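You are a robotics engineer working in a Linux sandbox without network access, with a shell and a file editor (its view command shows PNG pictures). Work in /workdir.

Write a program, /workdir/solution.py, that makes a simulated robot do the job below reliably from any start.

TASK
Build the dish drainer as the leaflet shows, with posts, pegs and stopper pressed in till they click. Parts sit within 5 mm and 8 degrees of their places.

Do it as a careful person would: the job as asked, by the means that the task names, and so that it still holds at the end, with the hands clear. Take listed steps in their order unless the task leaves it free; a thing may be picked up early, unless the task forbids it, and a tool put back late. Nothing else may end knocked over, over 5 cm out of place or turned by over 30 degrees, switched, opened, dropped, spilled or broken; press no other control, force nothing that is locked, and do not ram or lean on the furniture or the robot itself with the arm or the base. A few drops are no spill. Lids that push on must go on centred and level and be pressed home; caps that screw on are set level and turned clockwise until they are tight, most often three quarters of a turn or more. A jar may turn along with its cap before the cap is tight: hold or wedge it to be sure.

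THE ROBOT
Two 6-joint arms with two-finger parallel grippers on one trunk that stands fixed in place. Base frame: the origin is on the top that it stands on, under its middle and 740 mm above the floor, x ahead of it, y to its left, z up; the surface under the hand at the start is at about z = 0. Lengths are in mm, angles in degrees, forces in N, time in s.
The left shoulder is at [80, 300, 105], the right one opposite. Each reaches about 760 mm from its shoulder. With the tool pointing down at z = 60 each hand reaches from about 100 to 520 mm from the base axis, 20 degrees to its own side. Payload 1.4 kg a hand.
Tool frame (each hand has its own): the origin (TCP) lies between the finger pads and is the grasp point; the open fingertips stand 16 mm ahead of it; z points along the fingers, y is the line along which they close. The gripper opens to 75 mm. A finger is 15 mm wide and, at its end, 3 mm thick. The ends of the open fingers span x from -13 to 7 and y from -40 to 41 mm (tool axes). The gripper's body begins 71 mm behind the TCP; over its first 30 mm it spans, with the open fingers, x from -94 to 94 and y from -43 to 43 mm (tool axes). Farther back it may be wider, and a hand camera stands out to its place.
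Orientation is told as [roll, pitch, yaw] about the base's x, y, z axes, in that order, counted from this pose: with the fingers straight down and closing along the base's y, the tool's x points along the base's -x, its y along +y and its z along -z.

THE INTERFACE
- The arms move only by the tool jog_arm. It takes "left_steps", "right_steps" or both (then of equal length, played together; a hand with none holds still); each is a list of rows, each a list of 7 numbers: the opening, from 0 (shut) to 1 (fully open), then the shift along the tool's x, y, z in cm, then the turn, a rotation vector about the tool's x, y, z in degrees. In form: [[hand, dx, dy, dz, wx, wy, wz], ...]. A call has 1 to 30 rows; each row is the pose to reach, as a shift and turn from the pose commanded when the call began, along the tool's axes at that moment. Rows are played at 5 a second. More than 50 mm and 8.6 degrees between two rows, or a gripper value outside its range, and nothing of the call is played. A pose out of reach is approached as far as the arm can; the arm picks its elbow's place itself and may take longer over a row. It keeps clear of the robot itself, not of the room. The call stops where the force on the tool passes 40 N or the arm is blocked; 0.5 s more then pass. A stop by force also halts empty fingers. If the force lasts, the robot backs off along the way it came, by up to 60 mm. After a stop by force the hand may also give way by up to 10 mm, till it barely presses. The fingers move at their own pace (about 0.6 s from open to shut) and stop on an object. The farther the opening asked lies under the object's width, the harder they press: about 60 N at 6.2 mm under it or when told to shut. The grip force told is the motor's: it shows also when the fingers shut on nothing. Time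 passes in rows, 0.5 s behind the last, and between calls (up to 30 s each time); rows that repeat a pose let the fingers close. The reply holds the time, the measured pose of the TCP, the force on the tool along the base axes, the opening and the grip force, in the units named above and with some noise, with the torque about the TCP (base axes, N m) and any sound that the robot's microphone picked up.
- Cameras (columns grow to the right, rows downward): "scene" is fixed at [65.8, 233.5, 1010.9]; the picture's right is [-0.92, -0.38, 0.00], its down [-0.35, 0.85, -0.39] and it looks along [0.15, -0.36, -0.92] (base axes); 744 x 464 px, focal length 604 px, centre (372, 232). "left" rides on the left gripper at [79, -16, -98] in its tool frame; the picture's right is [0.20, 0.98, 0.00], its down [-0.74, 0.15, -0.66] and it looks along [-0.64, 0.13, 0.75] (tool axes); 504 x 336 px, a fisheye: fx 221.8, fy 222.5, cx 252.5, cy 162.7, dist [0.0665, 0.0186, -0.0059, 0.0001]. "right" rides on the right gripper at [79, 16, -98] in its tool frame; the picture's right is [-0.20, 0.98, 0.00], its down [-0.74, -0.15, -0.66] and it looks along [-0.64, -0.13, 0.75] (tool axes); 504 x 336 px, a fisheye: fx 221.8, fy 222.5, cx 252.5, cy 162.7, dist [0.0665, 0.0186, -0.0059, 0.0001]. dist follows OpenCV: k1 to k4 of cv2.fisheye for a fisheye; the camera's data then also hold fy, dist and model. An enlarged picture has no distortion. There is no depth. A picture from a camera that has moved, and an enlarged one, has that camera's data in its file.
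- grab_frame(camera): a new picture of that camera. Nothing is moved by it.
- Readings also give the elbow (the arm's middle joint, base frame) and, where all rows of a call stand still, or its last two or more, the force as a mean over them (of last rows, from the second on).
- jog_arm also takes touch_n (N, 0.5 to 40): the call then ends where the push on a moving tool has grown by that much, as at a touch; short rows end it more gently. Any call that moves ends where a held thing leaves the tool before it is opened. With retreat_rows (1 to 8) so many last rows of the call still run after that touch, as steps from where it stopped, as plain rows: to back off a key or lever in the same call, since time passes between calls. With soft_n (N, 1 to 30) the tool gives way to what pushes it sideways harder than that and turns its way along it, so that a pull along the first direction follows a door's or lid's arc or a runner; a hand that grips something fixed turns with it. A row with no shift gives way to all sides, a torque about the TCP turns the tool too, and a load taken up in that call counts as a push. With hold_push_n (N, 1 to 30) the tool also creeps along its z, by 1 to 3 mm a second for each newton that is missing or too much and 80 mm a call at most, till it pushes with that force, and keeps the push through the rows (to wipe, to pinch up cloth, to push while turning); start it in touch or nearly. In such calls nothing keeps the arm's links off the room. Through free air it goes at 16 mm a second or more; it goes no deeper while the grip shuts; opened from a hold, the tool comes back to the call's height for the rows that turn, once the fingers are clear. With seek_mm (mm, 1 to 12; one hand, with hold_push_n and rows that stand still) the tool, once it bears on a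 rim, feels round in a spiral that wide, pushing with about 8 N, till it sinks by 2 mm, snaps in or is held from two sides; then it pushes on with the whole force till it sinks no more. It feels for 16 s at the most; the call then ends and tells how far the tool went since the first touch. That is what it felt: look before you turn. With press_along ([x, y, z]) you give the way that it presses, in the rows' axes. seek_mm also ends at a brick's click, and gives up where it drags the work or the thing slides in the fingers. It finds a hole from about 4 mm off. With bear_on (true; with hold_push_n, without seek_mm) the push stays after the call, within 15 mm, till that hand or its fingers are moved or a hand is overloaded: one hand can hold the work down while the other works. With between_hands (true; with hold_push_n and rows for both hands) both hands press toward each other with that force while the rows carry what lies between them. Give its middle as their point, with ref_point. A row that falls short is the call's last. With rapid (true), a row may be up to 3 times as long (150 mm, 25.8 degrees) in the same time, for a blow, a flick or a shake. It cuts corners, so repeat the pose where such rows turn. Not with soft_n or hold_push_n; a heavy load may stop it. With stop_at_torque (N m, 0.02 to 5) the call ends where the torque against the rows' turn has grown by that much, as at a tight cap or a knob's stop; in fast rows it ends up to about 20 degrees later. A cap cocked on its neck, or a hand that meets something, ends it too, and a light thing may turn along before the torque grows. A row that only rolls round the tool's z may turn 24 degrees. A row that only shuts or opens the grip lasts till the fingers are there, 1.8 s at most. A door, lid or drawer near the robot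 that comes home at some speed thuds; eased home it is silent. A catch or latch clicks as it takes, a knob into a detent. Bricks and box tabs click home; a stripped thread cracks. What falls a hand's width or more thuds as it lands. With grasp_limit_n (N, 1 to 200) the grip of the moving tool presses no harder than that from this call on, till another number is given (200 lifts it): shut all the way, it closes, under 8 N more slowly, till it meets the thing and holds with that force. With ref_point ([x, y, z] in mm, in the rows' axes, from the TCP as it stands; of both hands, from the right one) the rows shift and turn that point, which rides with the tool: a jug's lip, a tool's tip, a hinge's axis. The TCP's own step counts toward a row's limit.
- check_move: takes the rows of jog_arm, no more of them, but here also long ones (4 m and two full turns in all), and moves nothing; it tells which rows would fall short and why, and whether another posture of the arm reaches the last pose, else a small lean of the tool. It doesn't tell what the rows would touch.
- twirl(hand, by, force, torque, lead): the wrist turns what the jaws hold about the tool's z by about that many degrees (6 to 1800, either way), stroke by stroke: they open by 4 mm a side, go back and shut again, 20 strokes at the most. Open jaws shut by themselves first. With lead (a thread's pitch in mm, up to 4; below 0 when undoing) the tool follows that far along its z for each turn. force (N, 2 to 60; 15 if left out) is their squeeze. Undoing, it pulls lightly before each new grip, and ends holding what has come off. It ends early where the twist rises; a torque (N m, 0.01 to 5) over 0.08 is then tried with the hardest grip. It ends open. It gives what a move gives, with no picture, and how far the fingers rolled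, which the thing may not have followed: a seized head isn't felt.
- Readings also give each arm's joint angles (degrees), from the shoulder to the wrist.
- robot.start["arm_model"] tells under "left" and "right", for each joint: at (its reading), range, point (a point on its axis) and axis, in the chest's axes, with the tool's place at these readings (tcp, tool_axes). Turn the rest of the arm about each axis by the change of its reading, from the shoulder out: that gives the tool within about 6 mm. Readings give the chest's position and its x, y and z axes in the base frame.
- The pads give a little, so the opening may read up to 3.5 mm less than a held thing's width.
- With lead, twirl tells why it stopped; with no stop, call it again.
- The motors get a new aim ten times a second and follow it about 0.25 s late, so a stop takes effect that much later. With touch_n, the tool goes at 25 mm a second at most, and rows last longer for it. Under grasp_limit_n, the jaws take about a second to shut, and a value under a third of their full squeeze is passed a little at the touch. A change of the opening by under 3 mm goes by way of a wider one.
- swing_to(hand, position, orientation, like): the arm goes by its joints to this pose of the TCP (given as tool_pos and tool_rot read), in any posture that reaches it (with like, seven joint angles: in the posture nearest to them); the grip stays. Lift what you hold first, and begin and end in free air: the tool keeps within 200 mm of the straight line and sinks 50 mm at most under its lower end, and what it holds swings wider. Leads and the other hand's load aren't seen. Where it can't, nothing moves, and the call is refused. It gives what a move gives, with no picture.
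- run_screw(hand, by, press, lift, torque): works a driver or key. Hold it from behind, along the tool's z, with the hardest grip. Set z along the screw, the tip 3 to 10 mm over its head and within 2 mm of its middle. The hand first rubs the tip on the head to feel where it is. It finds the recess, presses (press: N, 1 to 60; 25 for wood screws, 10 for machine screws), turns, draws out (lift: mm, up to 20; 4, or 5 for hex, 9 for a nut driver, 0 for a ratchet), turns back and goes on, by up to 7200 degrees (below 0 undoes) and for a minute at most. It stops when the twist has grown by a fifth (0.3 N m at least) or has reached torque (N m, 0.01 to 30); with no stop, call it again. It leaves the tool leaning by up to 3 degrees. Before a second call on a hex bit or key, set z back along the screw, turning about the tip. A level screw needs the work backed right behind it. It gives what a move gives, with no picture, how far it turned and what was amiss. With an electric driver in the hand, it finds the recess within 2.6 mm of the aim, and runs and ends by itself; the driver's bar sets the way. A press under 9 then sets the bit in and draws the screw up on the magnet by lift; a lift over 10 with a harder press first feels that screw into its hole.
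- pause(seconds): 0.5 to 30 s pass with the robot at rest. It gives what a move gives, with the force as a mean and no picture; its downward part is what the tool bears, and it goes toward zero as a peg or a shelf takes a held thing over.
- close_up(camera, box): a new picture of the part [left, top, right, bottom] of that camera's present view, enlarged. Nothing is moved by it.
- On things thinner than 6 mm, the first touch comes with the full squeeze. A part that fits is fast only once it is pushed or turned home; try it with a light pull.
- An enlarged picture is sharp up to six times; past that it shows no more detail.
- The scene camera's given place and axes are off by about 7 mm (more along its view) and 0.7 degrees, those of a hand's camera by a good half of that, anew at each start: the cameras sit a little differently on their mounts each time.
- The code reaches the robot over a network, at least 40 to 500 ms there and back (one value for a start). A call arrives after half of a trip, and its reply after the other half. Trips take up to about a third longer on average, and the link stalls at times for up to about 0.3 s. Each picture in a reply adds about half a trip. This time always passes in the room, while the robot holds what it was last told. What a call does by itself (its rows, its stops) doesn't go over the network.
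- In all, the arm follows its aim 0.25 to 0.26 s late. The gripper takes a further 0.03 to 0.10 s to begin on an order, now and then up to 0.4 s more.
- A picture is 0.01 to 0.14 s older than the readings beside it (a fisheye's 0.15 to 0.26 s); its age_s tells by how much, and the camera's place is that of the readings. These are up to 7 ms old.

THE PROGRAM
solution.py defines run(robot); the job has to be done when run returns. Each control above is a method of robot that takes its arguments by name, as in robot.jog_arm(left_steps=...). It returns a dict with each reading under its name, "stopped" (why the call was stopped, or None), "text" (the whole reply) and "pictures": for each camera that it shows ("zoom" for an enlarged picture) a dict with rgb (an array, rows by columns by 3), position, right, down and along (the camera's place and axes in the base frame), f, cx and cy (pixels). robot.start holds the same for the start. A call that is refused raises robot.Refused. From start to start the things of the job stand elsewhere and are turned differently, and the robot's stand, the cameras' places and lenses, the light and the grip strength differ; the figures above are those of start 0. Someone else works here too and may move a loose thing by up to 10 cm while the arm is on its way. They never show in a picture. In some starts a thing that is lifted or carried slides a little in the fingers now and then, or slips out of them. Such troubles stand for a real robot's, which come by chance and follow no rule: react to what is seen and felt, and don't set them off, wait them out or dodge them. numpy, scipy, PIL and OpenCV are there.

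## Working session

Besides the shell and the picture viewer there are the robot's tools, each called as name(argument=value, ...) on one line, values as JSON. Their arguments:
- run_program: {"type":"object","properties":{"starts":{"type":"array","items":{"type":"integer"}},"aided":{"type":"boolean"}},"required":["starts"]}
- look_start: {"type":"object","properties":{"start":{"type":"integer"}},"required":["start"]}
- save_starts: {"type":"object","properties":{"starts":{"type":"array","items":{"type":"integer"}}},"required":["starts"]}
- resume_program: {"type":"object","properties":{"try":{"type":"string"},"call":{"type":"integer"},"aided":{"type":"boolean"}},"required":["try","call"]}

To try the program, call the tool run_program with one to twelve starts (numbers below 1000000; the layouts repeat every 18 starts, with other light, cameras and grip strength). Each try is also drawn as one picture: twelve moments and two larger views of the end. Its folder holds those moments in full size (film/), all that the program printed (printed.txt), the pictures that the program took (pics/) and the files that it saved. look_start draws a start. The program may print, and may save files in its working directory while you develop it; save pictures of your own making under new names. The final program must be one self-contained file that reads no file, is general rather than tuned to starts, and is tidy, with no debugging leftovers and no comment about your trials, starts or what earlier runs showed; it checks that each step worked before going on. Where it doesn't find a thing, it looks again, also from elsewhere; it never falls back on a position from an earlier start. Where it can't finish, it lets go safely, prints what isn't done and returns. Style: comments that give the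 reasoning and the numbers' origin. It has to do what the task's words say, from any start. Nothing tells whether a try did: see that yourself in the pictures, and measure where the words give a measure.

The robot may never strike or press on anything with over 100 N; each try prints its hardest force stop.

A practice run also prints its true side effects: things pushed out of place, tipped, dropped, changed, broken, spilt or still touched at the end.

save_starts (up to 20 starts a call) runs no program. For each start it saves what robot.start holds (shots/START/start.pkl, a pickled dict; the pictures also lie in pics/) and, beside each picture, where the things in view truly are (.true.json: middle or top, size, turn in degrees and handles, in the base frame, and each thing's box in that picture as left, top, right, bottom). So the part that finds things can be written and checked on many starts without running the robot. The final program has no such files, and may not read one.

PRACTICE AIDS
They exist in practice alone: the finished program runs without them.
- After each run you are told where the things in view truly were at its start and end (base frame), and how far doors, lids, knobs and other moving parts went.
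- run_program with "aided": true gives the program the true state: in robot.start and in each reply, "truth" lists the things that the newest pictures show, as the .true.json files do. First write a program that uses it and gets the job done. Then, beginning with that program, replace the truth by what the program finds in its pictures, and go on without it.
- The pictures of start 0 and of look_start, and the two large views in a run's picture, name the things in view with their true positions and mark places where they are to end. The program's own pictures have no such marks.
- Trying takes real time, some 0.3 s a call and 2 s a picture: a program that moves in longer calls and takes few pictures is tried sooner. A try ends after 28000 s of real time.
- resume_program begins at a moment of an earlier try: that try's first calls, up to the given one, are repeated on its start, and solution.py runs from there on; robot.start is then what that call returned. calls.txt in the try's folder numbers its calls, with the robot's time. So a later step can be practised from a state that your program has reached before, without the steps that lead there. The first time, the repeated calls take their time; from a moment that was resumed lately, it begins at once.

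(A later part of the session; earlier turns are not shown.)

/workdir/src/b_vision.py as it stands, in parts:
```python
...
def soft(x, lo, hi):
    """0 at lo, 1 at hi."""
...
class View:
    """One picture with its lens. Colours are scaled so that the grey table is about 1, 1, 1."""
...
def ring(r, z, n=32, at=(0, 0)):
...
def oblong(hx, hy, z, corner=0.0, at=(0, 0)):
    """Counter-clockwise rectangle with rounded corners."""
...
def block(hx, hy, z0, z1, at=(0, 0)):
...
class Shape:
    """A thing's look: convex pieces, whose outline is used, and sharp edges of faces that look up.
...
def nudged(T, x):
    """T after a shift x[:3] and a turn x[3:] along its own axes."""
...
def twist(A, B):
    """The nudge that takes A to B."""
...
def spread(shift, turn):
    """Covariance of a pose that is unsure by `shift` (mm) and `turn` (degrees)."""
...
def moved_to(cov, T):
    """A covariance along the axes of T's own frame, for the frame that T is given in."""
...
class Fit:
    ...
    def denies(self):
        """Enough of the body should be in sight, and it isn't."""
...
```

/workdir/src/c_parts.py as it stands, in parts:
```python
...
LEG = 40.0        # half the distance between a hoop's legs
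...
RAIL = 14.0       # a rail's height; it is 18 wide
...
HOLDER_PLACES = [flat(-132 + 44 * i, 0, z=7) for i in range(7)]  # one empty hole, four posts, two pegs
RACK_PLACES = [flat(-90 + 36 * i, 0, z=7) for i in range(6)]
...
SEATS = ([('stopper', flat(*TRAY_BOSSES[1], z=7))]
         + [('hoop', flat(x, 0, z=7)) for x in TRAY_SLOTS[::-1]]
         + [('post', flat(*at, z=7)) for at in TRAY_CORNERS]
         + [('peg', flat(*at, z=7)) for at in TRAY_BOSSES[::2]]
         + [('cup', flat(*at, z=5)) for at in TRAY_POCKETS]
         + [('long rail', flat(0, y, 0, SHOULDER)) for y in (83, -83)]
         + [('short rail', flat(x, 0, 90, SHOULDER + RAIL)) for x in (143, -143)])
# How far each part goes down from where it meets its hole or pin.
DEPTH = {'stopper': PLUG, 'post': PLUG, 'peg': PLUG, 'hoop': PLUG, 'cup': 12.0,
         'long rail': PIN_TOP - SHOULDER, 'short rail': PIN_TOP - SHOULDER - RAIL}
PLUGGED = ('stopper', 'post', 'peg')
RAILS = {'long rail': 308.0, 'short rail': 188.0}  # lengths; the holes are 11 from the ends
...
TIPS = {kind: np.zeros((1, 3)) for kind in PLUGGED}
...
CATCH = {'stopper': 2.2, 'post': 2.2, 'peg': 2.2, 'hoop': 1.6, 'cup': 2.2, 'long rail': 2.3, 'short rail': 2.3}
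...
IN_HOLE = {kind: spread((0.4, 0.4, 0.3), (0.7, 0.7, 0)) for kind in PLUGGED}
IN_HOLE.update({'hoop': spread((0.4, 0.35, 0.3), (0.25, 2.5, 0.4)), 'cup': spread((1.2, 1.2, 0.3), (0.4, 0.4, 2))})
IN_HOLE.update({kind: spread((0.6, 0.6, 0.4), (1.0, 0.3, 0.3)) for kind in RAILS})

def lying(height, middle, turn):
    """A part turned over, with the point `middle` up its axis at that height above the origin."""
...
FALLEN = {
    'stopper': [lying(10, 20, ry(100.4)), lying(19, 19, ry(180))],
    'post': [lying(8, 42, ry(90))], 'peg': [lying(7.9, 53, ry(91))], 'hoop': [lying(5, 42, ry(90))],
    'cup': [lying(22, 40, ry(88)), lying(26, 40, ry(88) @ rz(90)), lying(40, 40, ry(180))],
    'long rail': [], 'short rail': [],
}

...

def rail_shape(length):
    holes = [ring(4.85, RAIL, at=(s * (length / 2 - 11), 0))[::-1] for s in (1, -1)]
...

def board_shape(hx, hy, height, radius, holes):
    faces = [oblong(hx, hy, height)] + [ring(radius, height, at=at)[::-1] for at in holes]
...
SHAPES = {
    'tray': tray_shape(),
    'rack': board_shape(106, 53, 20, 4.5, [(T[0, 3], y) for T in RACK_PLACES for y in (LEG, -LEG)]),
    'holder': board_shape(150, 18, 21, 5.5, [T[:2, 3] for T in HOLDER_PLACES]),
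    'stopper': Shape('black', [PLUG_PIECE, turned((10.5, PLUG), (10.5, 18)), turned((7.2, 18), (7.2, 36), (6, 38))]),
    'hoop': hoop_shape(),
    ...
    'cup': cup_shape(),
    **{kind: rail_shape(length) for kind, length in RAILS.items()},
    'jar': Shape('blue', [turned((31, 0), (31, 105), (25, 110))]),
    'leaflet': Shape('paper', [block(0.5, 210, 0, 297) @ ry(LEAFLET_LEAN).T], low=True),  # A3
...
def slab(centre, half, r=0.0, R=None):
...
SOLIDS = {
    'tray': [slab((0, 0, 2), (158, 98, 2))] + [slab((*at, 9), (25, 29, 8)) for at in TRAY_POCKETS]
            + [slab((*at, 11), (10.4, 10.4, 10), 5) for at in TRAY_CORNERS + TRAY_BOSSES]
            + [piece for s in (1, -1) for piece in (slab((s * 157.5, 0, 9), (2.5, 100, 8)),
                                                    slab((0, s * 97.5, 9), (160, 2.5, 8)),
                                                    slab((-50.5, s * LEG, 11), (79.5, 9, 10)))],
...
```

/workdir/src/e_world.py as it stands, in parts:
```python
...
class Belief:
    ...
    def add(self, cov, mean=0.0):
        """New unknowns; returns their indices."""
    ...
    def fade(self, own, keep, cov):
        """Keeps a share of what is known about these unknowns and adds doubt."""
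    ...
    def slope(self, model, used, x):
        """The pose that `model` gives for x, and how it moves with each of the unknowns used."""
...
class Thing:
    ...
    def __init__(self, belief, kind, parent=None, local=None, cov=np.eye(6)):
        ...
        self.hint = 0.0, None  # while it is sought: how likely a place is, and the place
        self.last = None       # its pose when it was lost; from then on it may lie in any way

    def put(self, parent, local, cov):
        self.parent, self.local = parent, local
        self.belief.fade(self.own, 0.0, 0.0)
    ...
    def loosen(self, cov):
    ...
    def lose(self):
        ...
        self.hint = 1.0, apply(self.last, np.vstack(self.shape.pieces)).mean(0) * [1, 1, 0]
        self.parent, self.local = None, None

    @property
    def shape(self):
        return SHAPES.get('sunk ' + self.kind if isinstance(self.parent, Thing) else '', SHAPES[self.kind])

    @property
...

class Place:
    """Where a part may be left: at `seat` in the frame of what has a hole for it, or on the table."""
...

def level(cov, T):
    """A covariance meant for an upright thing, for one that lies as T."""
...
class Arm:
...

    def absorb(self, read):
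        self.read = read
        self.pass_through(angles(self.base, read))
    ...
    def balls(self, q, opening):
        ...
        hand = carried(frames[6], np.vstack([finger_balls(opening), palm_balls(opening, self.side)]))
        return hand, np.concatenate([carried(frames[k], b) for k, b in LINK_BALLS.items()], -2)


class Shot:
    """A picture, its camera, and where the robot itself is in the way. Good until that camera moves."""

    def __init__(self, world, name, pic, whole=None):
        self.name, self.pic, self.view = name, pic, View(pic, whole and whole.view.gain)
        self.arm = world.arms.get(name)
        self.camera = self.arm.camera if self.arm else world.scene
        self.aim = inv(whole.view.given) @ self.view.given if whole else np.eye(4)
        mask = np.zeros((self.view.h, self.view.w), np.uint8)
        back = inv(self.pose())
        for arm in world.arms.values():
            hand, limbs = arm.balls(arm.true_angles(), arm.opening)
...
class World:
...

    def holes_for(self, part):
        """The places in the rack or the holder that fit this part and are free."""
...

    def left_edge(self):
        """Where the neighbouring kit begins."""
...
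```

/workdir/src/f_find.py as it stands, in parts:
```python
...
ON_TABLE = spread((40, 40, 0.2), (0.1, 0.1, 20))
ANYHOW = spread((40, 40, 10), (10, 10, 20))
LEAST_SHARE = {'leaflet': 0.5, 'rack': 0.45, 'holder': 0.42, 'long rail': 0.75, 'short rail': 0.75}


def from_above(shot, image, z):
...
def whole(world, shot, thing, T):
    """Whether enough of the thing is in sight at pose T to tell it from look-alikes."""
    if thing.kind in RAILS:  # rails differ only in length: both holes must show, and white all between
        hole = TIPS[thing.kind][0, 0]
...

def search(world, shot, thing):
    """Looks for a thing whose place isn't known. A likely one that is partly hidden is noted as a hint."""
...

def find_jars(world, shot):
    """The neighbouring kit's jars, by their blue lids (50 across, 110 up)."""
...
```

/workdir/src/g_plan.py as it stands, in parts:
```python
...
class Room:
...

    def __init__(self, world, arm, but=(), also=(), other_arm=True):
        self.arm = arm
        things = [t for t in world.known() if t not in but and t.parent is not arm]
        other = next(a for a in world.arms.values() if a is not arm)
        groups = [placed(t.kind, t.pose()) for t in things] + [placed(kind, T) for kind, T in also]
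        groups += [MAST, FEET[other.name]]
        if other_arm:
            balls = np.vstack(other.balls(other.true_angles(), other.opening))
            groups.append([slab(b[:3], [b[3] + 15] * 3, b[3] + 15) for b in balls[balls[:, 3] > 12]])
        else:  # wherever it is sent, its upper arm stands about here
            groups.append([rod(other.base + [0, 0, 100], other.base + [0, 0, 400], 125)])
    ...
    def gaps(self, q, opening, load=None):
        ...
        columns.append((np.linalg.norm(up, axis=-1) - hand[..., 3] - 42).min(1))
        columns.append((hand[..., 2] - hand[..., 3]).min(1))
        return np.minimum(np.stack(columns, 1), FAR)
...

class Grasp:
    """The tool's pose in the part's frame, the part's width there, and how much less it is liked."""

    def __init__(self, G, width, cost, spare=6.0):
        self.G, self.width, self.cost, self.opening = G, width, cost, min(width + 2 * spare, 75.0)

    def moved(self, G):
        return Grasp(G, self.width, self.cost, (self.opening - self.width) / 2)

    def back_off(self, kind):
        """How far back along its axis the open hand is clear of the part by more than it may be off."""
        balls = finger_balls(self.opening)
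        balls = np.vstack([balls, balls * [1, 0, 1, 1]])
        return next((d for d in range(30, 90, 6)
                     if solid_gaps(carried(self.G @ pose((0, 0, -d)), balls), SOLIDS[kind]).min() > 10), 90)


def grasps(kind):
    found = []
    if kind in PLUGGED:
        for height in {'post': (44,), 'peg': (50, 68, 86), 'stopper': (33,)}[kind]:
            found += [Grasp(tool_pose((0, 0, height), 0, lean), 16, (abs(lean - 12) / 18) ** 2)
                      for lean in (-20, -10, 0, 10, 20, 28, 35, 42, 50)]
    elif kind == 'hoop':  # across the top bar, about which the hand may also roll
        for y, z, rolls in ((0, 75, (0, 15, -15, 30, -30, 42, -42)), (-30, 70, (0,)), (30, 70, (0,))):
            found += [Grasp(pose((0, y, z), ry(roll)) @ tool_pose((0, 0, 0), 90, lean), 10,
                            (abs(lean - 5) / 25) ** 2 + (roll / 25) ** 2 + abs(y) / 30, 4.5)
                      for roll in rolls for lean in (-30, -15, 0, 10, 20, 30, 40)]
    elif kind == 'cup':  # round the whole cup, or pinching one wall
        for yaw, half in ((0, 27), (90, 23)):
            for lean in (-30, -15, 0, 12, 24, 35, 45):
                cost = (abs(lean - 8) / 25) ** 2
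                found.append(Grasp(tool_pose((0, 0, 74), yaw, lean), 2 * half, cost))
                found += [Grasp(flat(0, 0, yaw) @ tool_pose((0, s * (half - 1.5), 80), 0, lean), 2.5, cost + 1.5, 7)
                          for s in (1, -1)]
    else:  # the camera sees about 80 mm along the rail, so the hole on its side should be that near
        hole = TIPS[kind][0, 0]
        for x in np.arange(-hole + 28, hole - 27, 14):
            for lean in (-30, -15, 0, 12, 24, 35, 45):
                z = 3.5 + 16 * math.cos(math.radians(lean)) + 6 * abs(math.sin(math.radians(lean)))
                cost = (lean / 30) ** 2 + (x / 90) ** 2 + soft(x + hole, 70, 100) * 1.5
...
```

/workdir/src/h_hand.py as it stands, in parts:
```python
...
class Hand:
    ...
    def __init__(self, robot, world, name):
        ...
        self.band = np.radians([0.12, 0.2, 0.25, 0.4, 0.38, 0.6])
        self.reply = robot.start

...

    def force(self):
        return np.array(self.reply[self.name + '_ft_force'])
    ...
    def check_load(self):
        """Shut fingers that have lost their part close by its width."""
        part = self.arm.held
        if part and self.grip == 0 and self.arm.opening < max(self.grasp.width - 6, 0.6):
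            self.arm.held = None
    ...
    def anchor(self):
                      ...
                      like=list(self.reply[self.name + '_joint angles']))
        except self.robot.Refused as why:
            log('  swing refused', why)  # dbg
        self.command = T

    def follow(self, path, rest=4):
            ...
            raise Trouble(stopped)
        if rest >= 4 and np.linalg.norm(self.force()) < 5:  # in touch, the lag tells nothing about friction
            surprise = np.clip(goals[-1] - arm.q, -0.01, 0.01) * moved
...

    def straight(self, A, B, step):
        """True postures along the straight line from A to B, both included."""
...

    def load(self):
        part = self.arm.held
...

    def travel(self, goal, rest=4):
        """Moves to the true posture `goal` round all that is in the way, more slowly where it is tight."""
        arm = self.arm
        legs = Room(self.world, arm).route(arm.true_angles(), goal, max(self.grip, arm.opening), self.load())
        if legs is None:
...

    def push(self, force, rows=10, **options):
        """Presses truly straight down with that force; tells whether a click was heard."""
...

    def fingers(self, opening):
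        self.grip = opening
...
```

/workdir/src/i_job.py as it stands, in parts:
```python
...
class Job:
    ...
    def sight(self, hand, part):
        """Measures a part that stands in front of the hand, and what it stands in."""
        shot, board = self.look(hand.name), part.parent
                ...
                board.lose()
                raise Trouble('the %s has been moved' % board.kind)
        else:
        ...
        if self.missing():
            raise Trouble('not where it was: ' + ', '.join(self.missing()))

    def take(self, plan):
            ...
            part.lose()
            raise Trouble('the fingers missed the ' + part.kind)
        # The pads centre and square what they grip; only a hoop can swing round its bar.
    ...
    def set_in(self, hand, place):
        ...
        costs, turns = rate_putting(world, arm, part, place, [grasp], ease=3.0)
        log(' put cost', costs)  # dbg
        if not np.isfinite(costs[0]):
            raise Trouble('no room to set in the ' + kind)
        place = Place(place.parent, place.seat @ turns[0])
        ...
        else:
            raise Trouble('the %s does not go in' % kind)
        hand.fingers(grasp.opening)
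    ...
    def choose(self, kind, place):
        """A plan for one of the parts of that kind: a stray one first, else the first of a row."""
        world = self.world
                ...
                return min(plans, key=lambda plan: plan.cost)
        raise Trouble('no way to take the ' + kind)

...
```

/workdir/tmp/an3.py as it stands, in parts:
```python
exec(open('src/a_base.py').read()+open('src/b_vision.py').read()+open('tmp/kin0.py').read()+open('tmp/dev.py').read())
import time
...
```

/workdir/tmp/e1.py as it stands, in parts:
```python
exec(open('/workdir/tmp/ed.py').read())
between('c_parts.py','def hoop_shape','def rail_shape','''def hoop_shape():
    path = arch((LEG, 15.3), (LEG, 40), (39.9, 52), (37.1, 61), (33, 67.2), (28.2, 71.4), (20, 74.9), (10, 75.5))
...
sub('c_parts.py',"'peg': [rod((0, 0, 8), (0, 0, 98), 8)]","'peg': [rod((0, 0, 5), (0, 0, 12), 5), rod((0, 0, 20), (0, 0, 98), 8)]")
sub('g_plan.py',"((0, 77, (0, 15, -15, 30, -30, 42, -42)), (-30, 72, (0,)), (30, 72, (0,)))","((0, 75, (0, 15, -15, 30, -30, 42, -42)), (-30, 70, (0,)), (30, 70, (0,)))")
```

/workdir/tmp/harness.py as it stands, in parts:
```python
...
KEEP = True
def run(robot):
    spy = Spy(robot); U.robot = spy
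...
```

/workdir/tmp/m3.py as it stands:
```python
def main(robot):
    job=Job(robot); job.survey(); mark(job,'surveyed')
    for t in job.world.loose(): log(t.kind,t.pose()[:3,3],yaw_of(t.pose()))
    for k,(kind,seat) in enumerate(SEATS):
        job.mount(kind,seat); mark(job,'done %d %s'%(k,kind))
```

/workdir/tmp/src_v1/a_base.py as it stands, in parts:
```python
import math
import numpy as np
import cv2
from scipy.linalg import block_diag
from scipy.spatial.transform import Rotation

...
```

View /workdir/tmp/a.png

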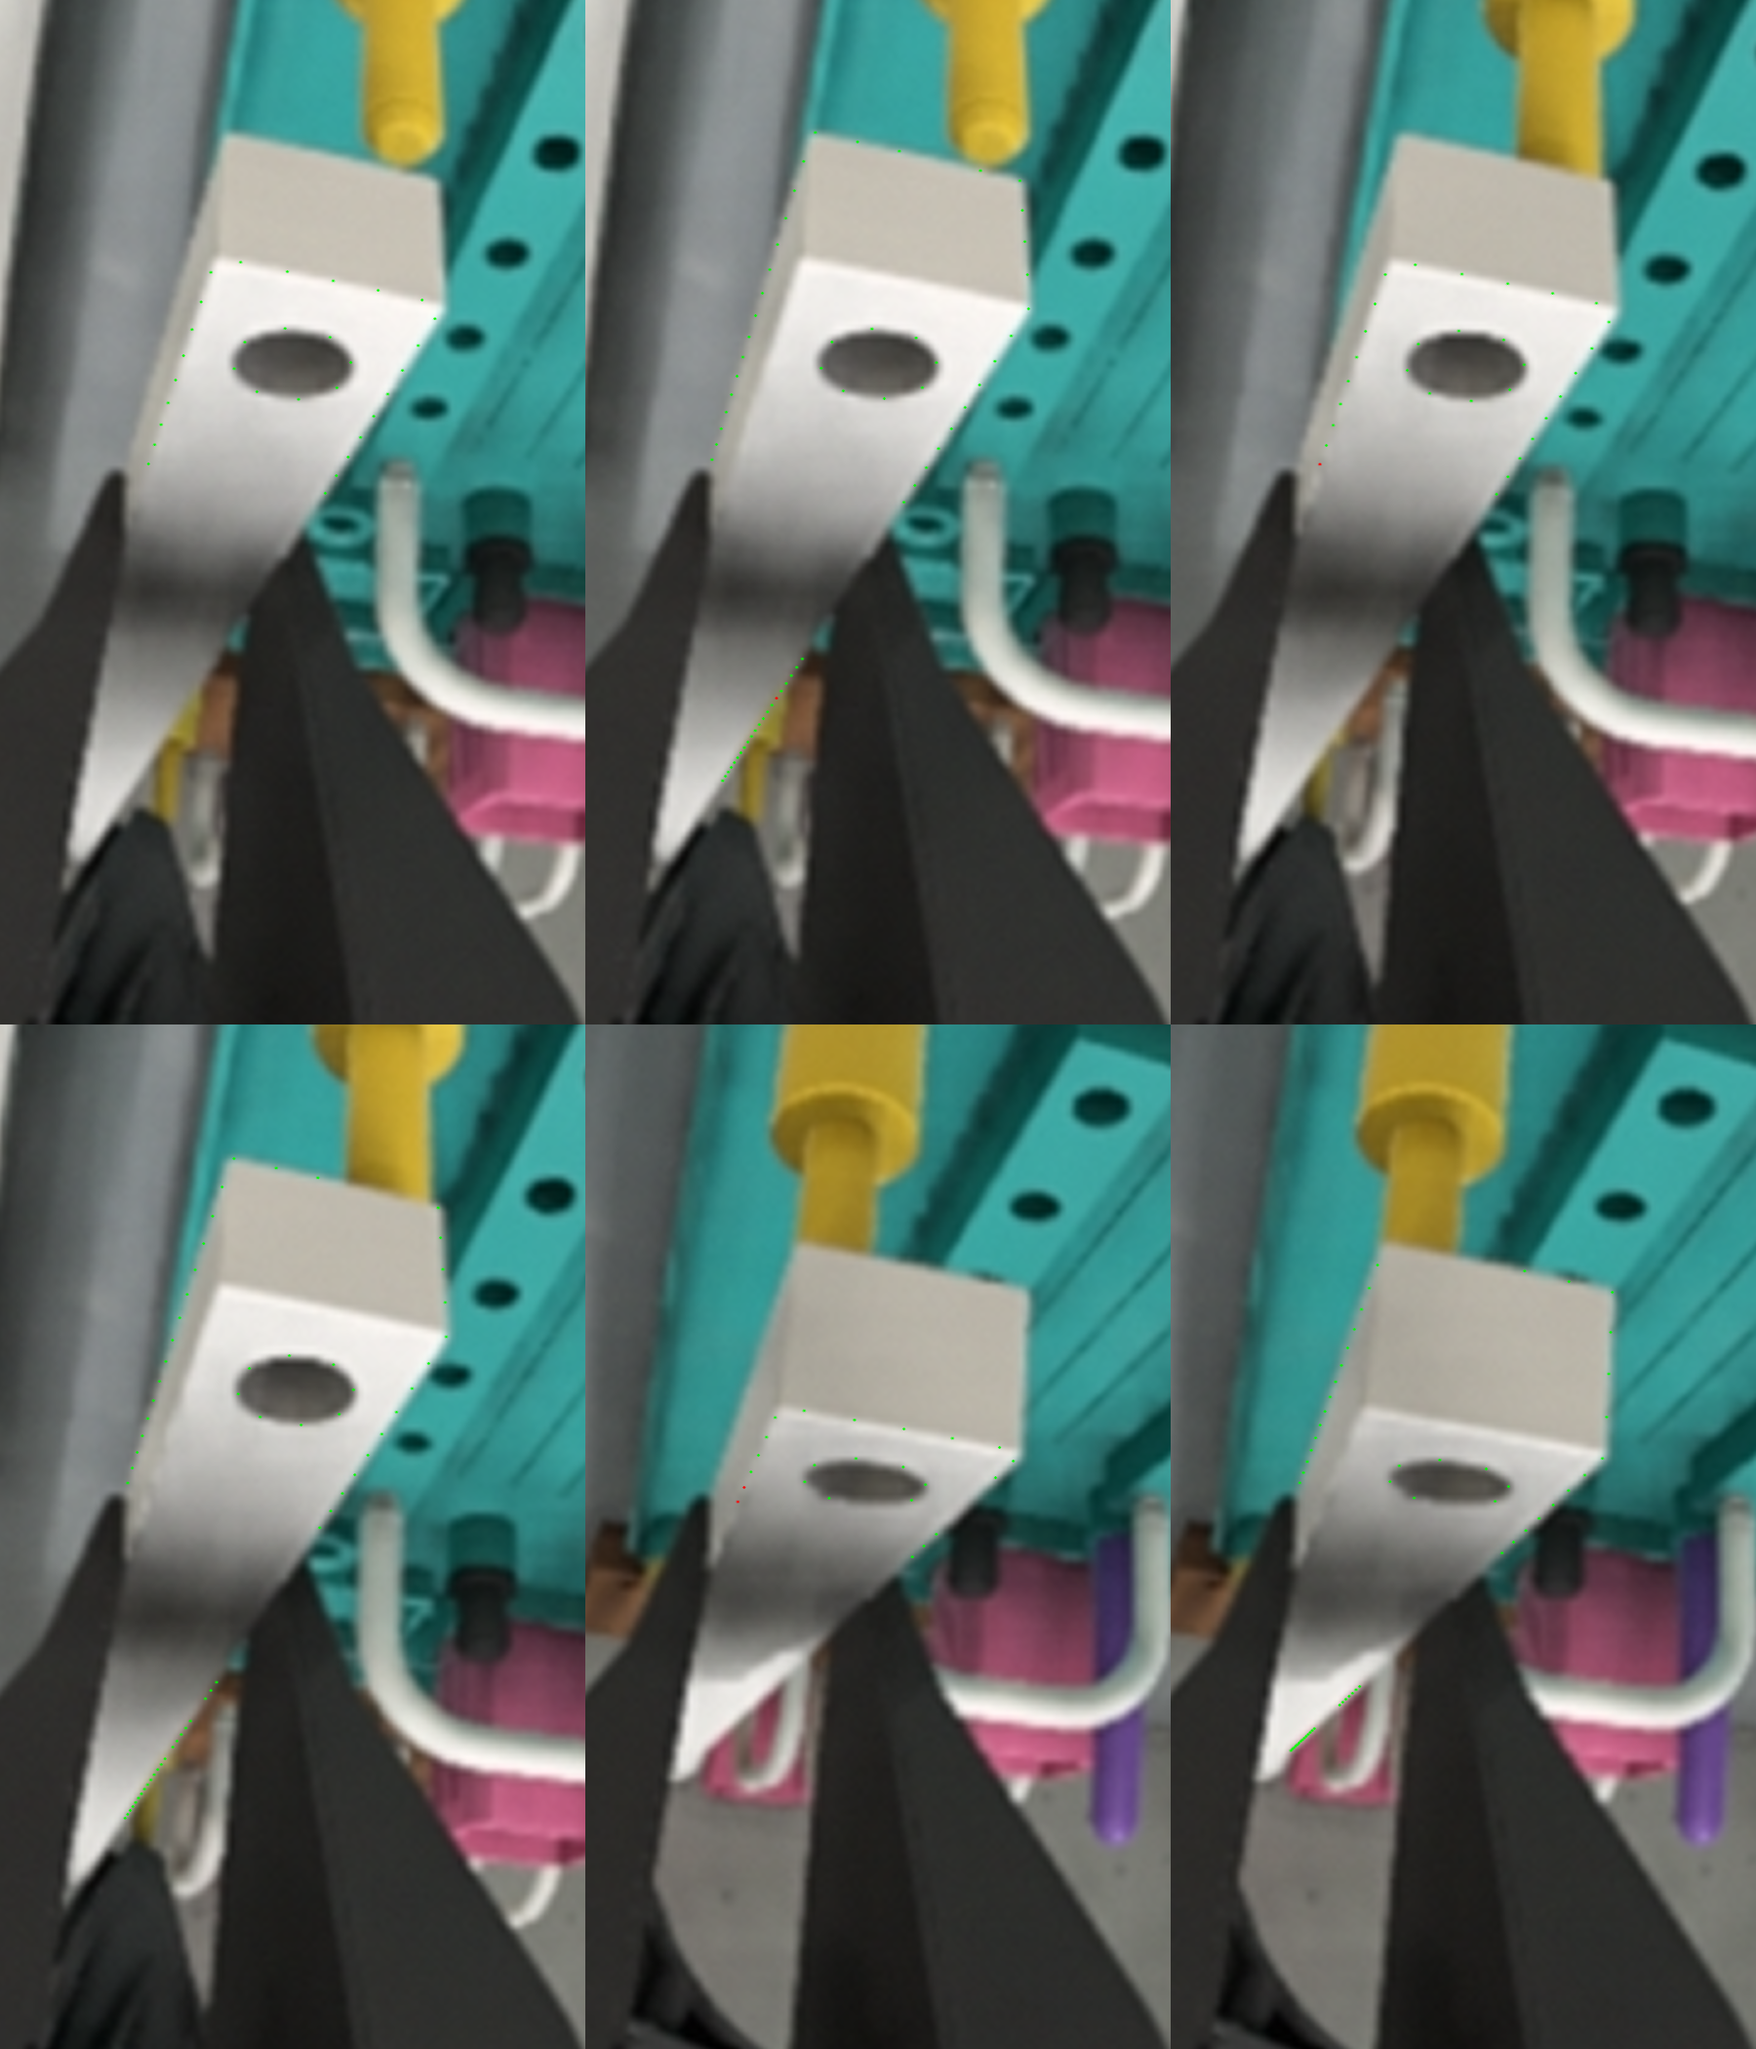

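```bash
cd /workdir; cp -r src tmp/src_ctx2; cat > tmp/e2.py <<'E'
exec(open('/workdir/tmp/ed.py').read())
sub('a_base.py','import math\n','import math\nfrom functools import cache, cached_property\n\n')
sub('a_base.py','from scipy.spatial.transform','from scipy.spatial.distance import cdist\nfrom scipy.spatial.transform')

# ---- parts
between('c_parts.py','def rail_shape','def board_shape','''def rail_shape(length, outline):
    holes = [ring(4.85, RAIL, at=(s * (length / 2 - 11), 0))[::-1] for s in (1, -1)]
    faces = [oblong(length / 2, 8.95, RAIL)] + holes
    return Shape('white', [block(length / 2, 9, 0, RAIL)], [(face, 'white') for face in faces], outline)


''')
sub('c_parts.py',"    **{kind: rail_shape(length) for kind, length in RAILS.items()},\n","""    **{kind: rail_shape(length, True) for kind, length in RAILS.items()},
    **{'laid ' + kind: rail_shape(length, False) for kind, length in RAILS.items()},  # its sides are as grey as the table
""")
sub('c_parts.py',"    'long rail': [], 'short rail': [],\n","    **dict.fromkeys(RAILS, [lying(9, RAIL / 2, rx(90))]),\n")
sub('c_parts.py',"IN_HOLE.update({kind: spread((0.6","CLICKED = spread((0.15, 0.15, 0.1), (0.2, 0.2, 0))\nIN_HOLE.update({kind: spread((0.6")

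# ---- world
between('e_world.py',"        self.last = None ","    def put(","""        self.last = None       # its pose when it was lost; from then on it may lie in any way
        self.home = False      # it sits in its seat and needs nothing more

""")
sub('e_world.py',"        self.parent, self.local = None, None\n","        self.parent, self.local, self.home = None, None, False\n")
sub('e_world.py',"""        return SHAPES.get('sunk ' + self.kind if isinstance(self.parent, Thing) else '', SHAPES[self.kind])
""","""        laid = self.parent is None and self.known and self.local[2, 2] > 0.7
        state = 'sunk ' if isinstance(self.parent, Thing) else 'laid ' if laid else ''
        return SHAPES.get(state + self.kind, SHAPES[self.kind])

    @property
    def astray(self):
        return self.last is not None and self.kind in FALLEN
""")
between('e_world.py','class Place:','def level(','')
sub('e_world.py',"    def absorb(self, read):\n","""    def set_slack(self, degrees):
        \"\"\"Starts the slack anew: wide while a touch may bend the arm, narrow afterwards.\"\"\"
        self.belief.fade(self.own[18:], 0.0, np.diag(np.radians(degrees) ** 2))

    def absorb(self, read):
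""")
sub('e_world.py',"""for k, b in LINK_BALLS.items()], -2)

""","""for k, b in LINK_BALLS.items()], -2)

    def load(self):
        \"\"\"The held part's balls in the tool's frame.\"\"\"
        return carried(self.held.relative(), part_balls(self.held.kind)) if self.held else np.zeros((0, 4))

    def bulk(self, q, loaded=True):
        \"\"\"The whole arm as a few big balls.\"\"\"
        frames, half = links(self.base, q), self.opening / 2
        hand = [palm_balls(self.opening, self.side), [(-3, 0, 0, half + 16), (-15, 0, -32, half + 28)]]
        return np.concatenate([carried(frames[6], np.vstack(hand + [self.load()] * loaded))]
                              + [carried(frames[k], b) for k, b in LINK_BALLS.items()], -2)

""")
between('e_world.py','    def holes_for','    def left_edge','''    def other(self, arm):
        return next(a for a in self.arms.values() if a is not arm)

    def free_places(self, part):
        """The places in the tray, the rack or the holder that fit this part and are empty."""
        places = [(self.tray, seat) for kind, seat in SEATS if kind == part.kind]
        places += [(self.rack, seat) for seat in RACK_PLACES if part.kind == 'hoop']
        places += [(self.holder, seat) for seat in HOLDER_PLACES if part.kind in PLUGGED]
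        return [(board, seat) for board, seat in places if board.known and self.occupant(board, seat) is None]

    def occupant(self, board, seat):
        return next((t for t in self.standing_in(board) if gap(t.local, seat)[0] < 1), None)

    def done(self, seat):
        part = self.occupant(self.tray, seat)
        return part is not None and part.home

''')

# ---- finding
sub('f_find.py',"ANYHOW = spread((40, 40, 10), (10, 10, 20))\n","ANYHOW = spread((40, 40, 10), (10, 10, 20))\nTUMBLED = spread((7, 7, 8), (9, 9, 8))\nCLOSE = 400.0  # from this near, a picture tells how a part lies\n")
sub('f_find.py',"    if thing.kind in RAILS:  # rails","    if thing.kind in RAILS and T[2, 2] > 0.7:  # rails")
between('f_find.py','def search(','def find_jars','''def search_holes(world, shot, part):
    """A part that was dropped may have fallen into a hole or onto its pins."""
    doubt = IN_HOLE[part.kind] + spread((0, 0, 1.2), 0)  # a plug that hasn't clicked sits higher
    for board, seat in world.free_places(part):
        there = board.pose() @ seat
        if np.linalg.norm((there - part.last)[:2, 3]) < 50 and gap(there, shot.pose())[0] < CLOSE:
            part.put(board, seat, doubt)
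            fit = world.match(shot, part)
            log('  try hole', part.kind, there[:3, 3], round(fit.share, 2), fit.count)  # dbg
            if fit.share > 0.62 and fit.count >= 15:
                world.accept(shot, part, fit)
                part.home = board is world.tray and part.kind not in PLUGGED
                return True
            part.parent, part.local = None, None
    return False


def search(world, shot, thing):
    """Looks for a thing whose place isn't known. A likely one that isn't in plain view is noted as a hint."""
    kind, astray, along, best = thing.kind, thing.astray, world.standing_in(thing), None
    if astray and search_holes(world, shot, thing):
        return True
    free = unexplained(world, shot, thing.shape.colour if astray else None)
    flat_doubt = spread((30, 50, 3), (0.7, 1, 2)) if kind == 'leaflet' else spread((7, 7, 4), (0.7, 0.7, 6))
    poses = standing_poses(world, shot, kind, free) + (fallen_poses(world, shot, kind, free) if astray else [])
    tries = [(T, flat_doubt, ON_TABLE, 1.0) for T in poses]
    if astray:  # it may also be where it was, or rest on other things; on the table is likelier
        eye = shot.pose()[:3, 3]
        lifted = [pose((eye - T[:3, 3]) * 14 / eye[2]) @ T for T in poses]
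        tries += [(T, TUMBLED, ANYHOW, 0.8) for T in [thing.last] + lifted]
    for T, doubt, cov, favour in tries:
        thing.put(None, T, 0 * cov)
        fit = world.match(shot, thing, along=along, cov=level(doubt, T))
        there = shot.pose() @ fit.T
        taken = any(t is not thing and t.known and gap(t.pose(), there)[0] < 15 for t in world.all(kind))
        likely = fit.share > LEAST_SHARE.get(kind, 0.6) and fit.count >= 9 and not taken
        good = likely and whole(world, shot, thing, there) and not (astray and np.linalg.norm(fit.T[:3, 3]) > CLOSE)
        merit = favour * fit.count * fit.share ** 2
        if kind in RAILS and T[2, 2] < 0.7:  # on its side it has more edges to match, but no holes to prove it
            merit *= 0.4
        if fit.share > 0.4: log('  try', kind, T[:3, 3], T[:3, 2], '->', there[:3, 3], there[:3, 2], round(yaw_of(there)), round(fit.share, 2), fit.count, favour, good)  # dbg
        if likely and not good and merit > thing.hint[0]:
            thing.hint = merit, apply(there, np.vstack(thing.shape.pieces)).mean(0)
        if good and (best is None or merit > best[0]):
            if cov is ON_TABLE:  # it stays flat on the table, whatever the camera's error makes of it
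                turn = yaw_of(there @ inv(T))
                there = flat(*there[:2, 3], turn, T[2, 3]) @ pose(R=T[:3, :3])
            best = merit, fit, there, cov
            if fit.share > 0.85 and not astray and kind not in ('cup', 'leaflet'):
                break
    thing.local = None
    if best is not None:
        _, fit, there, cov = best
        thing.put(None, there, level(cov, there))
        if kind != 'leaflet':  # only an obstacle, and not measured well enough to correct a camera
            world.accept(shot, thing, fit)
    return thing.known


''')

# ---- planning
between('g_plan.py','        other = next(a for a','        groups = [placed',"        other = world.other(arm)\n")
between('g_plan.py','            balls = np.vstack(other.balls','        else:  # wherever',"            groups.append([slab(b[:3], [b[3] + 15] * 3, b[3] + 15) for b in other.bulk(other.true_angles(), False)])\n")
sub('g_plan.py',"def __init__(self, world, arm, but=(), also=(), other_arm=True):","def __init__(self, world, arm, but=(), other_arm=True):")
sub('g_plan.py'," + [placed(kind, T) for kind, T in also]","")
sub('g_plan.py',"columns.append((hand[..., 2] - hand[..., 3]).min(1))","columns.append((hand[..., 2] - hand[..., 3]).min(1) + 1.5)  # fingertips may graze the table")
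between('g_plan.py','class Grasp:',None,'''class Grasp:
    """The tool's pose in the part's frame, the part's width there, and how much less it is liked."""

    def __init__(self, kind, G, width, cost, spare=6.0):
        self.kind, self.G, self.width, self.cost = kind, G, width, cost
        self.opening = min(width + 2 * spare, 75.0)

    def moved(self, G):
        return Grasp(self.kind, G, self.width, self.cost, (self.opening - self.width) / 2)

    @cached_property
    def back(self):
        """How far back along its axis the open hand is clear of the part by more than it may be off."""
        balls = finger_balls(self.opening)
        balls = np.vstack([balls, balls * [1, 0, 1, 1]])
        return next((d for d in range(30, 90, 6)
                     if solid_gaps(carried(self.G @ pose((0, 0, -d)), balls), SOLIDS[self.kind]).min() > 10), 90)

    @cached_property
    def balls(self):
        """The hand, open and shut, in the part's frame. Its big parts get a margin."""
        palm = palm_balls(self.opening, 0) + [0, 0, 0, 10]
        return carried(self.G, np.vstack([finger_balls(self.opening), finger_balls(self.width), palm]))


def rail_grasps(kind, step, leans, width, height, turn):
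    """Across a rail that is that wide and high as it lies, with the fingertips 3 mm short of the table."""
    hole, found = TIPS[kind][0, 0], []
    for x in np.arange(-hole + 24, hole - 23, step):
        for lean in leans:
            z = 3 + 16 * math.cos(math.radians(lean)) + 6 * abs(math.sin(math.radians(lean))) - height / 2
            # Near the middle, an error in the hand's turn counts least; the camera sees 80 mm to its side.
            cost = (lean / 30) ** 2 + (x / 75) ** 2 + 0.7 * soft(x + hole, 70, 100) + abs(turn) / 30
            found.append(Grasp(kind, pose((x, 0, RAIL / 2), rx(turn)) @ tool_pose((0, 0, z), 0, lean), width, cost, 4.0))
    return found


def upright_grasps(kind):
    found = []
    if kind in PLUGGED:
        for height, width in {'post': [(44, 16)], 'peg': [(50, 15.7), (68, 15), (86, 14.5)], 'stopper': [(35, 14.4)]}[kind]:
            found += [Grasp(kind, tool_pose((0, 0, height), 0, lean), width, ((lean - 12) / 18) ** 2)
                      for lean in (-20, -10, 0, 10, 20, 28, 35, 42, 50)]
    elif kind == 'hoop':  # across the top bar, about which the hand may also roll
        for y, z, rolls in ((0, 74, (0, 15, -15, 30, -30, 42, -42)), (-30, 69, (0,)), (30, 69, (0,))):
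            found += [Grasp(kind, pose((0, y, z), ry(roll)) @ tool_pose((0, 0, 0), 90, lean), 10,
                            ((lean - 5) / 25) ** 2 + (roll / 25) ** 2 + abs(y) / 30, 4.5)
                      for roll in rolls for lean in (-30, -15, 0, 10, 20, 30, 40)]
    elif kind == 'cup':  # round the whole cup, or pinching one wall
        for yaw, half in ((0, 27), (90, 23)):
            for lean in (-30, -15, 0, 12, 24, 35, 45):
                cost = ((lean - 8) / 25) ** 2
                found.append(Grasp(kind, tool_pose((0, 0, 74), yaw, lean), 2 * half, cost))
                found += [Grasp(kind, flat(0, 0, yaw) @ tool_pose((0, s * (half - 1.5), 79), 0, lean), 2.5, cost + 1.5, 7)
                          for s in (1, -1)]
    else:
        found = rail_grasps(kind, 14, (-30, -15, 0, 12, 24, 35, 45), 18, RAIL, 0)
    return found


def lying_grasps(kind):
    """Grasps for a part that has toppled. The other hand then has to take it over."""
    if kind in RAILS:
        return [g for turn in (90, -90) for g in rail_grasps(kind, 39, (-25, 0, 25), RAIL, 18, turn)]
    # Where on the part, the hand's heading, the width there, and how high that spot lies above the table.
    spots = {'stopper': [((0, 0, 4), 0, 10, 11), ((0, 0, 30), 0, 14.4, 7.5)],
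             'post': [((0, 0, z), 0, width, 8) for z, width in ((5, 10), (24, 16), (43, 16), (72, 8.2))],
             'peg': [((0, 0, z), 0, width, 7.5) for z, width in ((24, 16.7), (55, 15.5), (88, 14.4))],
             'hoop': [((0, y, z), 0, 10, 5.5) for y in (LEG, -LEG) for z in (25, 45)],
             'cup': [((0, 0, z), yaw, width, 20) for z in (18, 50) for yaw, width in ((0, 51), (90, 43))]}[kind]
    found = []
    for at, yaw, width, height in spots:
        for slant in (-30, -15, 0, 15, 30):
            reach = min((height - 1 - 6 * abs(math.sin(math.radians(slant)))) / math.cos(math.radians(slant)), 16)
            found += [Grasp(kind, tool_pose(at, yaw, side * (90 + slant)) @ pose((0, 0, reach - 16)), width,
                            3 + (slant / 25) ** 2, 5) for side in (1, -1)]
    if kind == 'hoop':
        found += [Grasp(kind, pose((0, 0, 75.5), ry(roll)) @ tool_pose((0, 0, 12.5), 90, lean), 10, 3.5, 5)
                  for roll in (90, -90) for lean in (-15, 0, 15)]
    if kind == 'cup':  # upside down
        found += [Grasp(kind, tool_pose((0, 0, 8), yaw, 180 + slant), width, 3 + (slant / 25) ** 2)
                  for yaw, width in ((0, 50), (90, 42)) for slant in (-30, -15, 0, 15, 30)]
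    return found


@cache
def grasps(kind):
    return upright_grasps(kind) + lying_grasps(kind)


def spins(kind, step=15):
    """The turns after which a part looks the same."""
    return np.array([flat(0, 0, a) for a in range(0, 360, step if kind in PLUGGED else 180)])


def crowding(gaps, least):
    """A cost for gaps under 10 mm. The last column is the table, which fingertips may come close to."""
    eased = gaps + np.eye(gaps.shape[1])[-1] * 7
    return np.where(gaps.min(1) < least, np.inf, 6 * (np.maximum(1 - eased / 10, 0) ** 2).sum(1))


def rate(world, arm, part, T, options, lift, ease=0.0):
    """For each grasp: the cost of handling the part at pose T, and the best of its spins.

    With `ease`, gaps (mm) and joint leeway (degrees) may be that much less than a plan asks for.
    """
    turns = spins(part.kind)
    room = Room(world, arm, [part], other_arm=False)
    costs = np.full((len(options), len(turns)), np.inf)
    own = placed(part.kind, T)
    for k, grasp in enumerate(options):
        at, balls = T @ turns @ grasp.G, carried(T @ turns, grasp.balls[grasp.balls[:, 3] < 12])
        ok = np.flatnonzero((at[:, 2, 2] < -0.55) & ((balls[..., 2] - balls[..., 3]).min(1) > -1 - ease))
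        if not len(ok):
            continue
        steps = [at @ pose((0, 0, -share * grasp.back)) for share in (0, 0.5, 1)] + [raised(at, lift / 2), raised(at, lift)]
        q = angles(arm.base, np.array(steps))
        room_left = room.leeway(q).min(0)
        ok = ok[room_left[ok] > 4 - ease]
        if not len(ok):
            continue
        cost = 3 * soft(room_left[ok], 18, 4) ** 2 + ((q[0, ok, 4:] / [0.8, 1.6]) ** 2).sum(1)
        keep = np.argsort(cost)[:12]
        ok, cost = ok[keep], cost[keep]
        empty = q[:3, ok].reshape(-1, 6)
        itself = solid_gaps(arm.balls(empty, grasp.opening)[0].reshape(-1, 4), own).reshape(3, len(ok), -1).min((0, 2))
        gaps = np.vstack([room.gaps(empty, grasp.opening), room.gaps(q[3:, ok].reshape(-1, 6), grasp.width)])
        cost += crowding(gaps.reshape(5, len(ok), -1).min(0), 0.5 - ease)
        costs[k, ok] = np.where(itself > 1 - ease, cost, np.inf)
    return costs.min(1), turns[costs.argmin(1)]


def lift_of(part):
    """How far a part has to rise to be clear of its hole, or of what it rests on."""
    return 12 + (DEPTH[part.kind] if part.parent or part.astray else 10)


def rate_putting(world, arm, part, seat, options, ease=0.0):
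    early = EARLY.get(part.kind, 0.0)
    return rate(world, arm, part, raised(world.tray.pose() @ seat, early), options, DEPTH[part.kind] + HOVER - early, ease)


def ball_gap(A, B):
    return (cdist(A[:, :3], B[:, :3]) - A[:, 3:] - B[:, 3]).min()


def sharing(first, second):
    """For each spin of the second grasp: the cost of having both hands on the part."""
    gaps = np.array([ball_gap(first.balls, B) for B in carried(spins(first.kind, 45), second.balls)])
    return np.where(gaps > 1, 10 + 8 * soft(gaps, 14, 0) ** 2, np.inf)


@cache
def sharing_table(kind):
    options = grasps(kind)
    table = np.full((len(options),) * 2, np.inf)
    for i, j in zip(*np.triu_indices(len(options), 1)):
        table[i, j] = table[j, i] = sharing(options[i], options[j]).min()
    return table


def onward(world, arm, part, seat, handovers, ease):
    """For each grasp in this arm: the cost of getting the part into its seat with up to so many handovers."""
    options = grasps(part.kind)
    costs = rate_putting(world, arm, part, seat, options, ease)[0]
    if handovers:
        later = onward(world, world.other(arm), part, seat, handovers - 1, ease)
        costs = np.minimum(costs, (sharing_table(part.kind) + later).min(1))
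    return costs + [grasp.cost for grasp in options]


class Plan:
    """One arm takes a part; `spin` turns the part's frame to the grasp's. In a handover, the giver has a posture too."""

    def __init__(self, cost, part, arm, grasp, spin, giving=None):
        self.cost, self.part, self.arm, self.grasp, self.spin, self.giving = cost, part, arm, grasp, spin, giving
        self.back = grasp.back if giving is None else grasp.back + 25


def plan_picking(world, part, seat, handovers, ease, tried):
    """The cheapest way over both arms and all grasps to pick up a part for that seat, or None.

    `tried` counts how often each arm and grasp has been planned for that seat; repeats cost more.
    """
    best, options = None, grasps(part.kind)
    for arm in world.arms.values():
        total, turns = rate(world, arm, part, part.pose(), options, lift_of(part), ease)
        if np.isfinite(total).any():
            total += onward(world, arm, part, seat, handovers, ease) + [1.5 * tried.count((arm, g)) for g in options]
            k = int(total.argmin())
            if np.isfinite(total[k]) and (best is None or total[k] < best.cost):
                best = Plan(float(total[k]), part, arm, options[k], turns[k])
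    return best


def meeting_place(world, giver, held, grasp, spin):
    """A plan for the other arm to take the giver's part with that grasp, somewhere in the air; or None."""
    taker, part, n = world.other(giver), giver.held, 6000
    rng = np.random.default_rng(0)
    T = np.tile(np.eye(4), (n, 1, 1))
    T[:, :3, :3], T[:, :3, 3] = Rotation.random(n, rng).as_matrix(), rng.uniform((220, -120, 150), (380, 120, 300), (n, 3))
    back = pose((0, 0, -grasp.back - 25))
    moves = [(arm, angles(arm.base, np.array([T @ G, T @ G @ back])), Room(world, arm, [part], False))
             for arm, G in ((giver, held.G), (taker, spin @ grasp.G))]
    room_left = np.min([room.leeway(q).min(0) for _, q, room in moves], 0)
    # Low and near the robot, a part that falls does least harm.
    cost = 3 * soft(room_left, 45, 8) ** 2 + T[:, 2, 3] / 150 + T[:, 0, 3] / 150
    for k in np.argsort(np.where(room_left > 8, cost, np.inf))[:min(80, (room_left > 8).sum())]:
        giving, (taking, waiting) = moves[0][1][0, k], moves[1][1][:, k]
        if (all(room.gaps(q[:, k], 60, arm.load()).min() > 25 for arm, q, room in moves)
                and ball_gap(np.vstack(taker.balls(waiting, grasp.opening)), giver.bulk(giving, False)) > 19
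                and ball_gap(taker.balls(taking, grasp.opening)[1], giver.bulk(giving)) > 25
                and ball_gap(giver.balls(giving, held.opening)[1], taker.bulk(taking)) > 25):
            return Plan(float(cost[k]), part, taker, grasp, spin, giving)
    return None


def plan_handover(world, giver, held, seat):
    """How the other arm takes over the giver's part so that it gets nearer to its seat, or None."""
    part = giver.held
    options, turns = grasps(part.kind), spins(part.kind, 45)
    shared = np.array([sharing(held, grasp) for grasp in options])
    for ease in (0.0, 3.0):
        total = shared + onward(world, world.other(giver), part, seat, 1, ease)[:, None]
        for k in np.argsort(total, axis=None)[:min(30, np.isfinite(total).sum())]:
            plan = meeting_place(world, giver, held, options[k // len(turns)], turns[k % len(turns)])
            if plan:
                return plan
    return None


def plan_unloading(world, arm):
    """A tool pose that brings the held part down to just above an empty piece of the table, or None."""
    spots = GRID[::12, ::12].reshape(-1, 2)
    spots = spots[(spots[:, 0] > 110) & (spots[:, 1] < world.left_edge() - 70) & (np.linalg.norm(spots - arm.base[:2], axis=1) < 480)]
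    balls, room, best = np.vstack([arm.load(), finger_balls(arm.opening)]), Room(world, arm, other_arm=False), (3, None)
    for lean in (0, 20):
        for turn in (0, 45, -45, 90, -90):
            T = np.array([tool_pose((*p, 0), math.degrees(math.atan2(*(p - arm.base[:2])[::-1])) + turn, lean) for p in spots])
            down = carried(T, balls)
            T[:, 2, 3] = 2.5 - (down[..., 2] - down[..., 3]).min(1)
            q = angles(arm.base, np.array([T, raised(T, 50)]))
            ok = np.flatnonzero(room.leeway(q).min(0) > 8)
            if len(ok):
                gaps = room.gaps(q[:, ok].reshape(-1, 6), arm.opening + 14, arm.load())[:, :-1].reshape(2, len(ok), -1).min((0, 2))
                merit = gaps - np.abs(spots[ok] - (280, 0)).sum(1) / 100 - (lean + abs(turn)) / 30
                best = max(best, (merit.max(), T[ok[merit.argmax()]]), key=lambda option: option[0])
    return best[1]


def vantage(world, arm, point, seed, distance, unlike=None):
    """A posture from which the hand's camera has the point in plain view, with its cost; or None.

    It looks past the other arm if that one is at work, and from another side than a camera at `unlike`.
    """
    rng, n = np.random.default_rng(seed), 5000
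    other = world.other(arm)
    slant, far = np.radians(rng.uniform(0, 65 if other.held else 50, n)), distance * rng.uniform(0.75, 1.3, n)
    looks = Rotation.from_euler('ZYZ', np.c_[rng.uniform(0, 2 * np.pi, n), np.pi - slant,
                                             rng.uniform(0, 2 * np.pi, n)]).as_matrix()
    C = np.tile(np.eye(4), (n, 1, 1))
    C[:, :3, 3] = point - looks[:, :, 2] * far[:, None]
    C[:, :3, :3] = looks @ rx(-19)  # the clear part of the picture lies 19 degrees above its middle
    T = C @ inv(arm.camera.local)
    q = angles(arm.base, T)
    room = Room(world, arm, other_arm=bool(other.held))
    cost = ((slant / 0.45) ** 2 + ((far / distance - 1) / 0.25) ** 2 + ((q[:, 4:] / [0.7, 2.0]) ** 2).sum(1)
            + 0.4 * np.abs(q - arm.q).max(1) + 4 * soft(-arm.side * T[:, 1, 3], 0, 150) + rng.uniform(0, 0.5, n))
    if unlike is not None:
        cost += 8 * soft(looks[:, :, 2] @ unit(point - unlike), 0.6, 0.95)
    # At 150 mm the fingers pass over all that may stand unseen on the table.
    ok = np.flatnonzero((room.leeway(q) > 6) & (T[:, 2, 3] > 150) & (T[:, 0, 3] < 480))
    if other.held:
        balls = np.vstack(other.balls(other.true_angles(), other.opening))
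        along = np.maximum((point - balls[:, :3]) @ looks[ok, :, 2].T, 0)
        aside = np.sqrt(np.maximum(((point - balls[:, :3]) ** 2).sum(1)[:, None] - along ** 2, 0))
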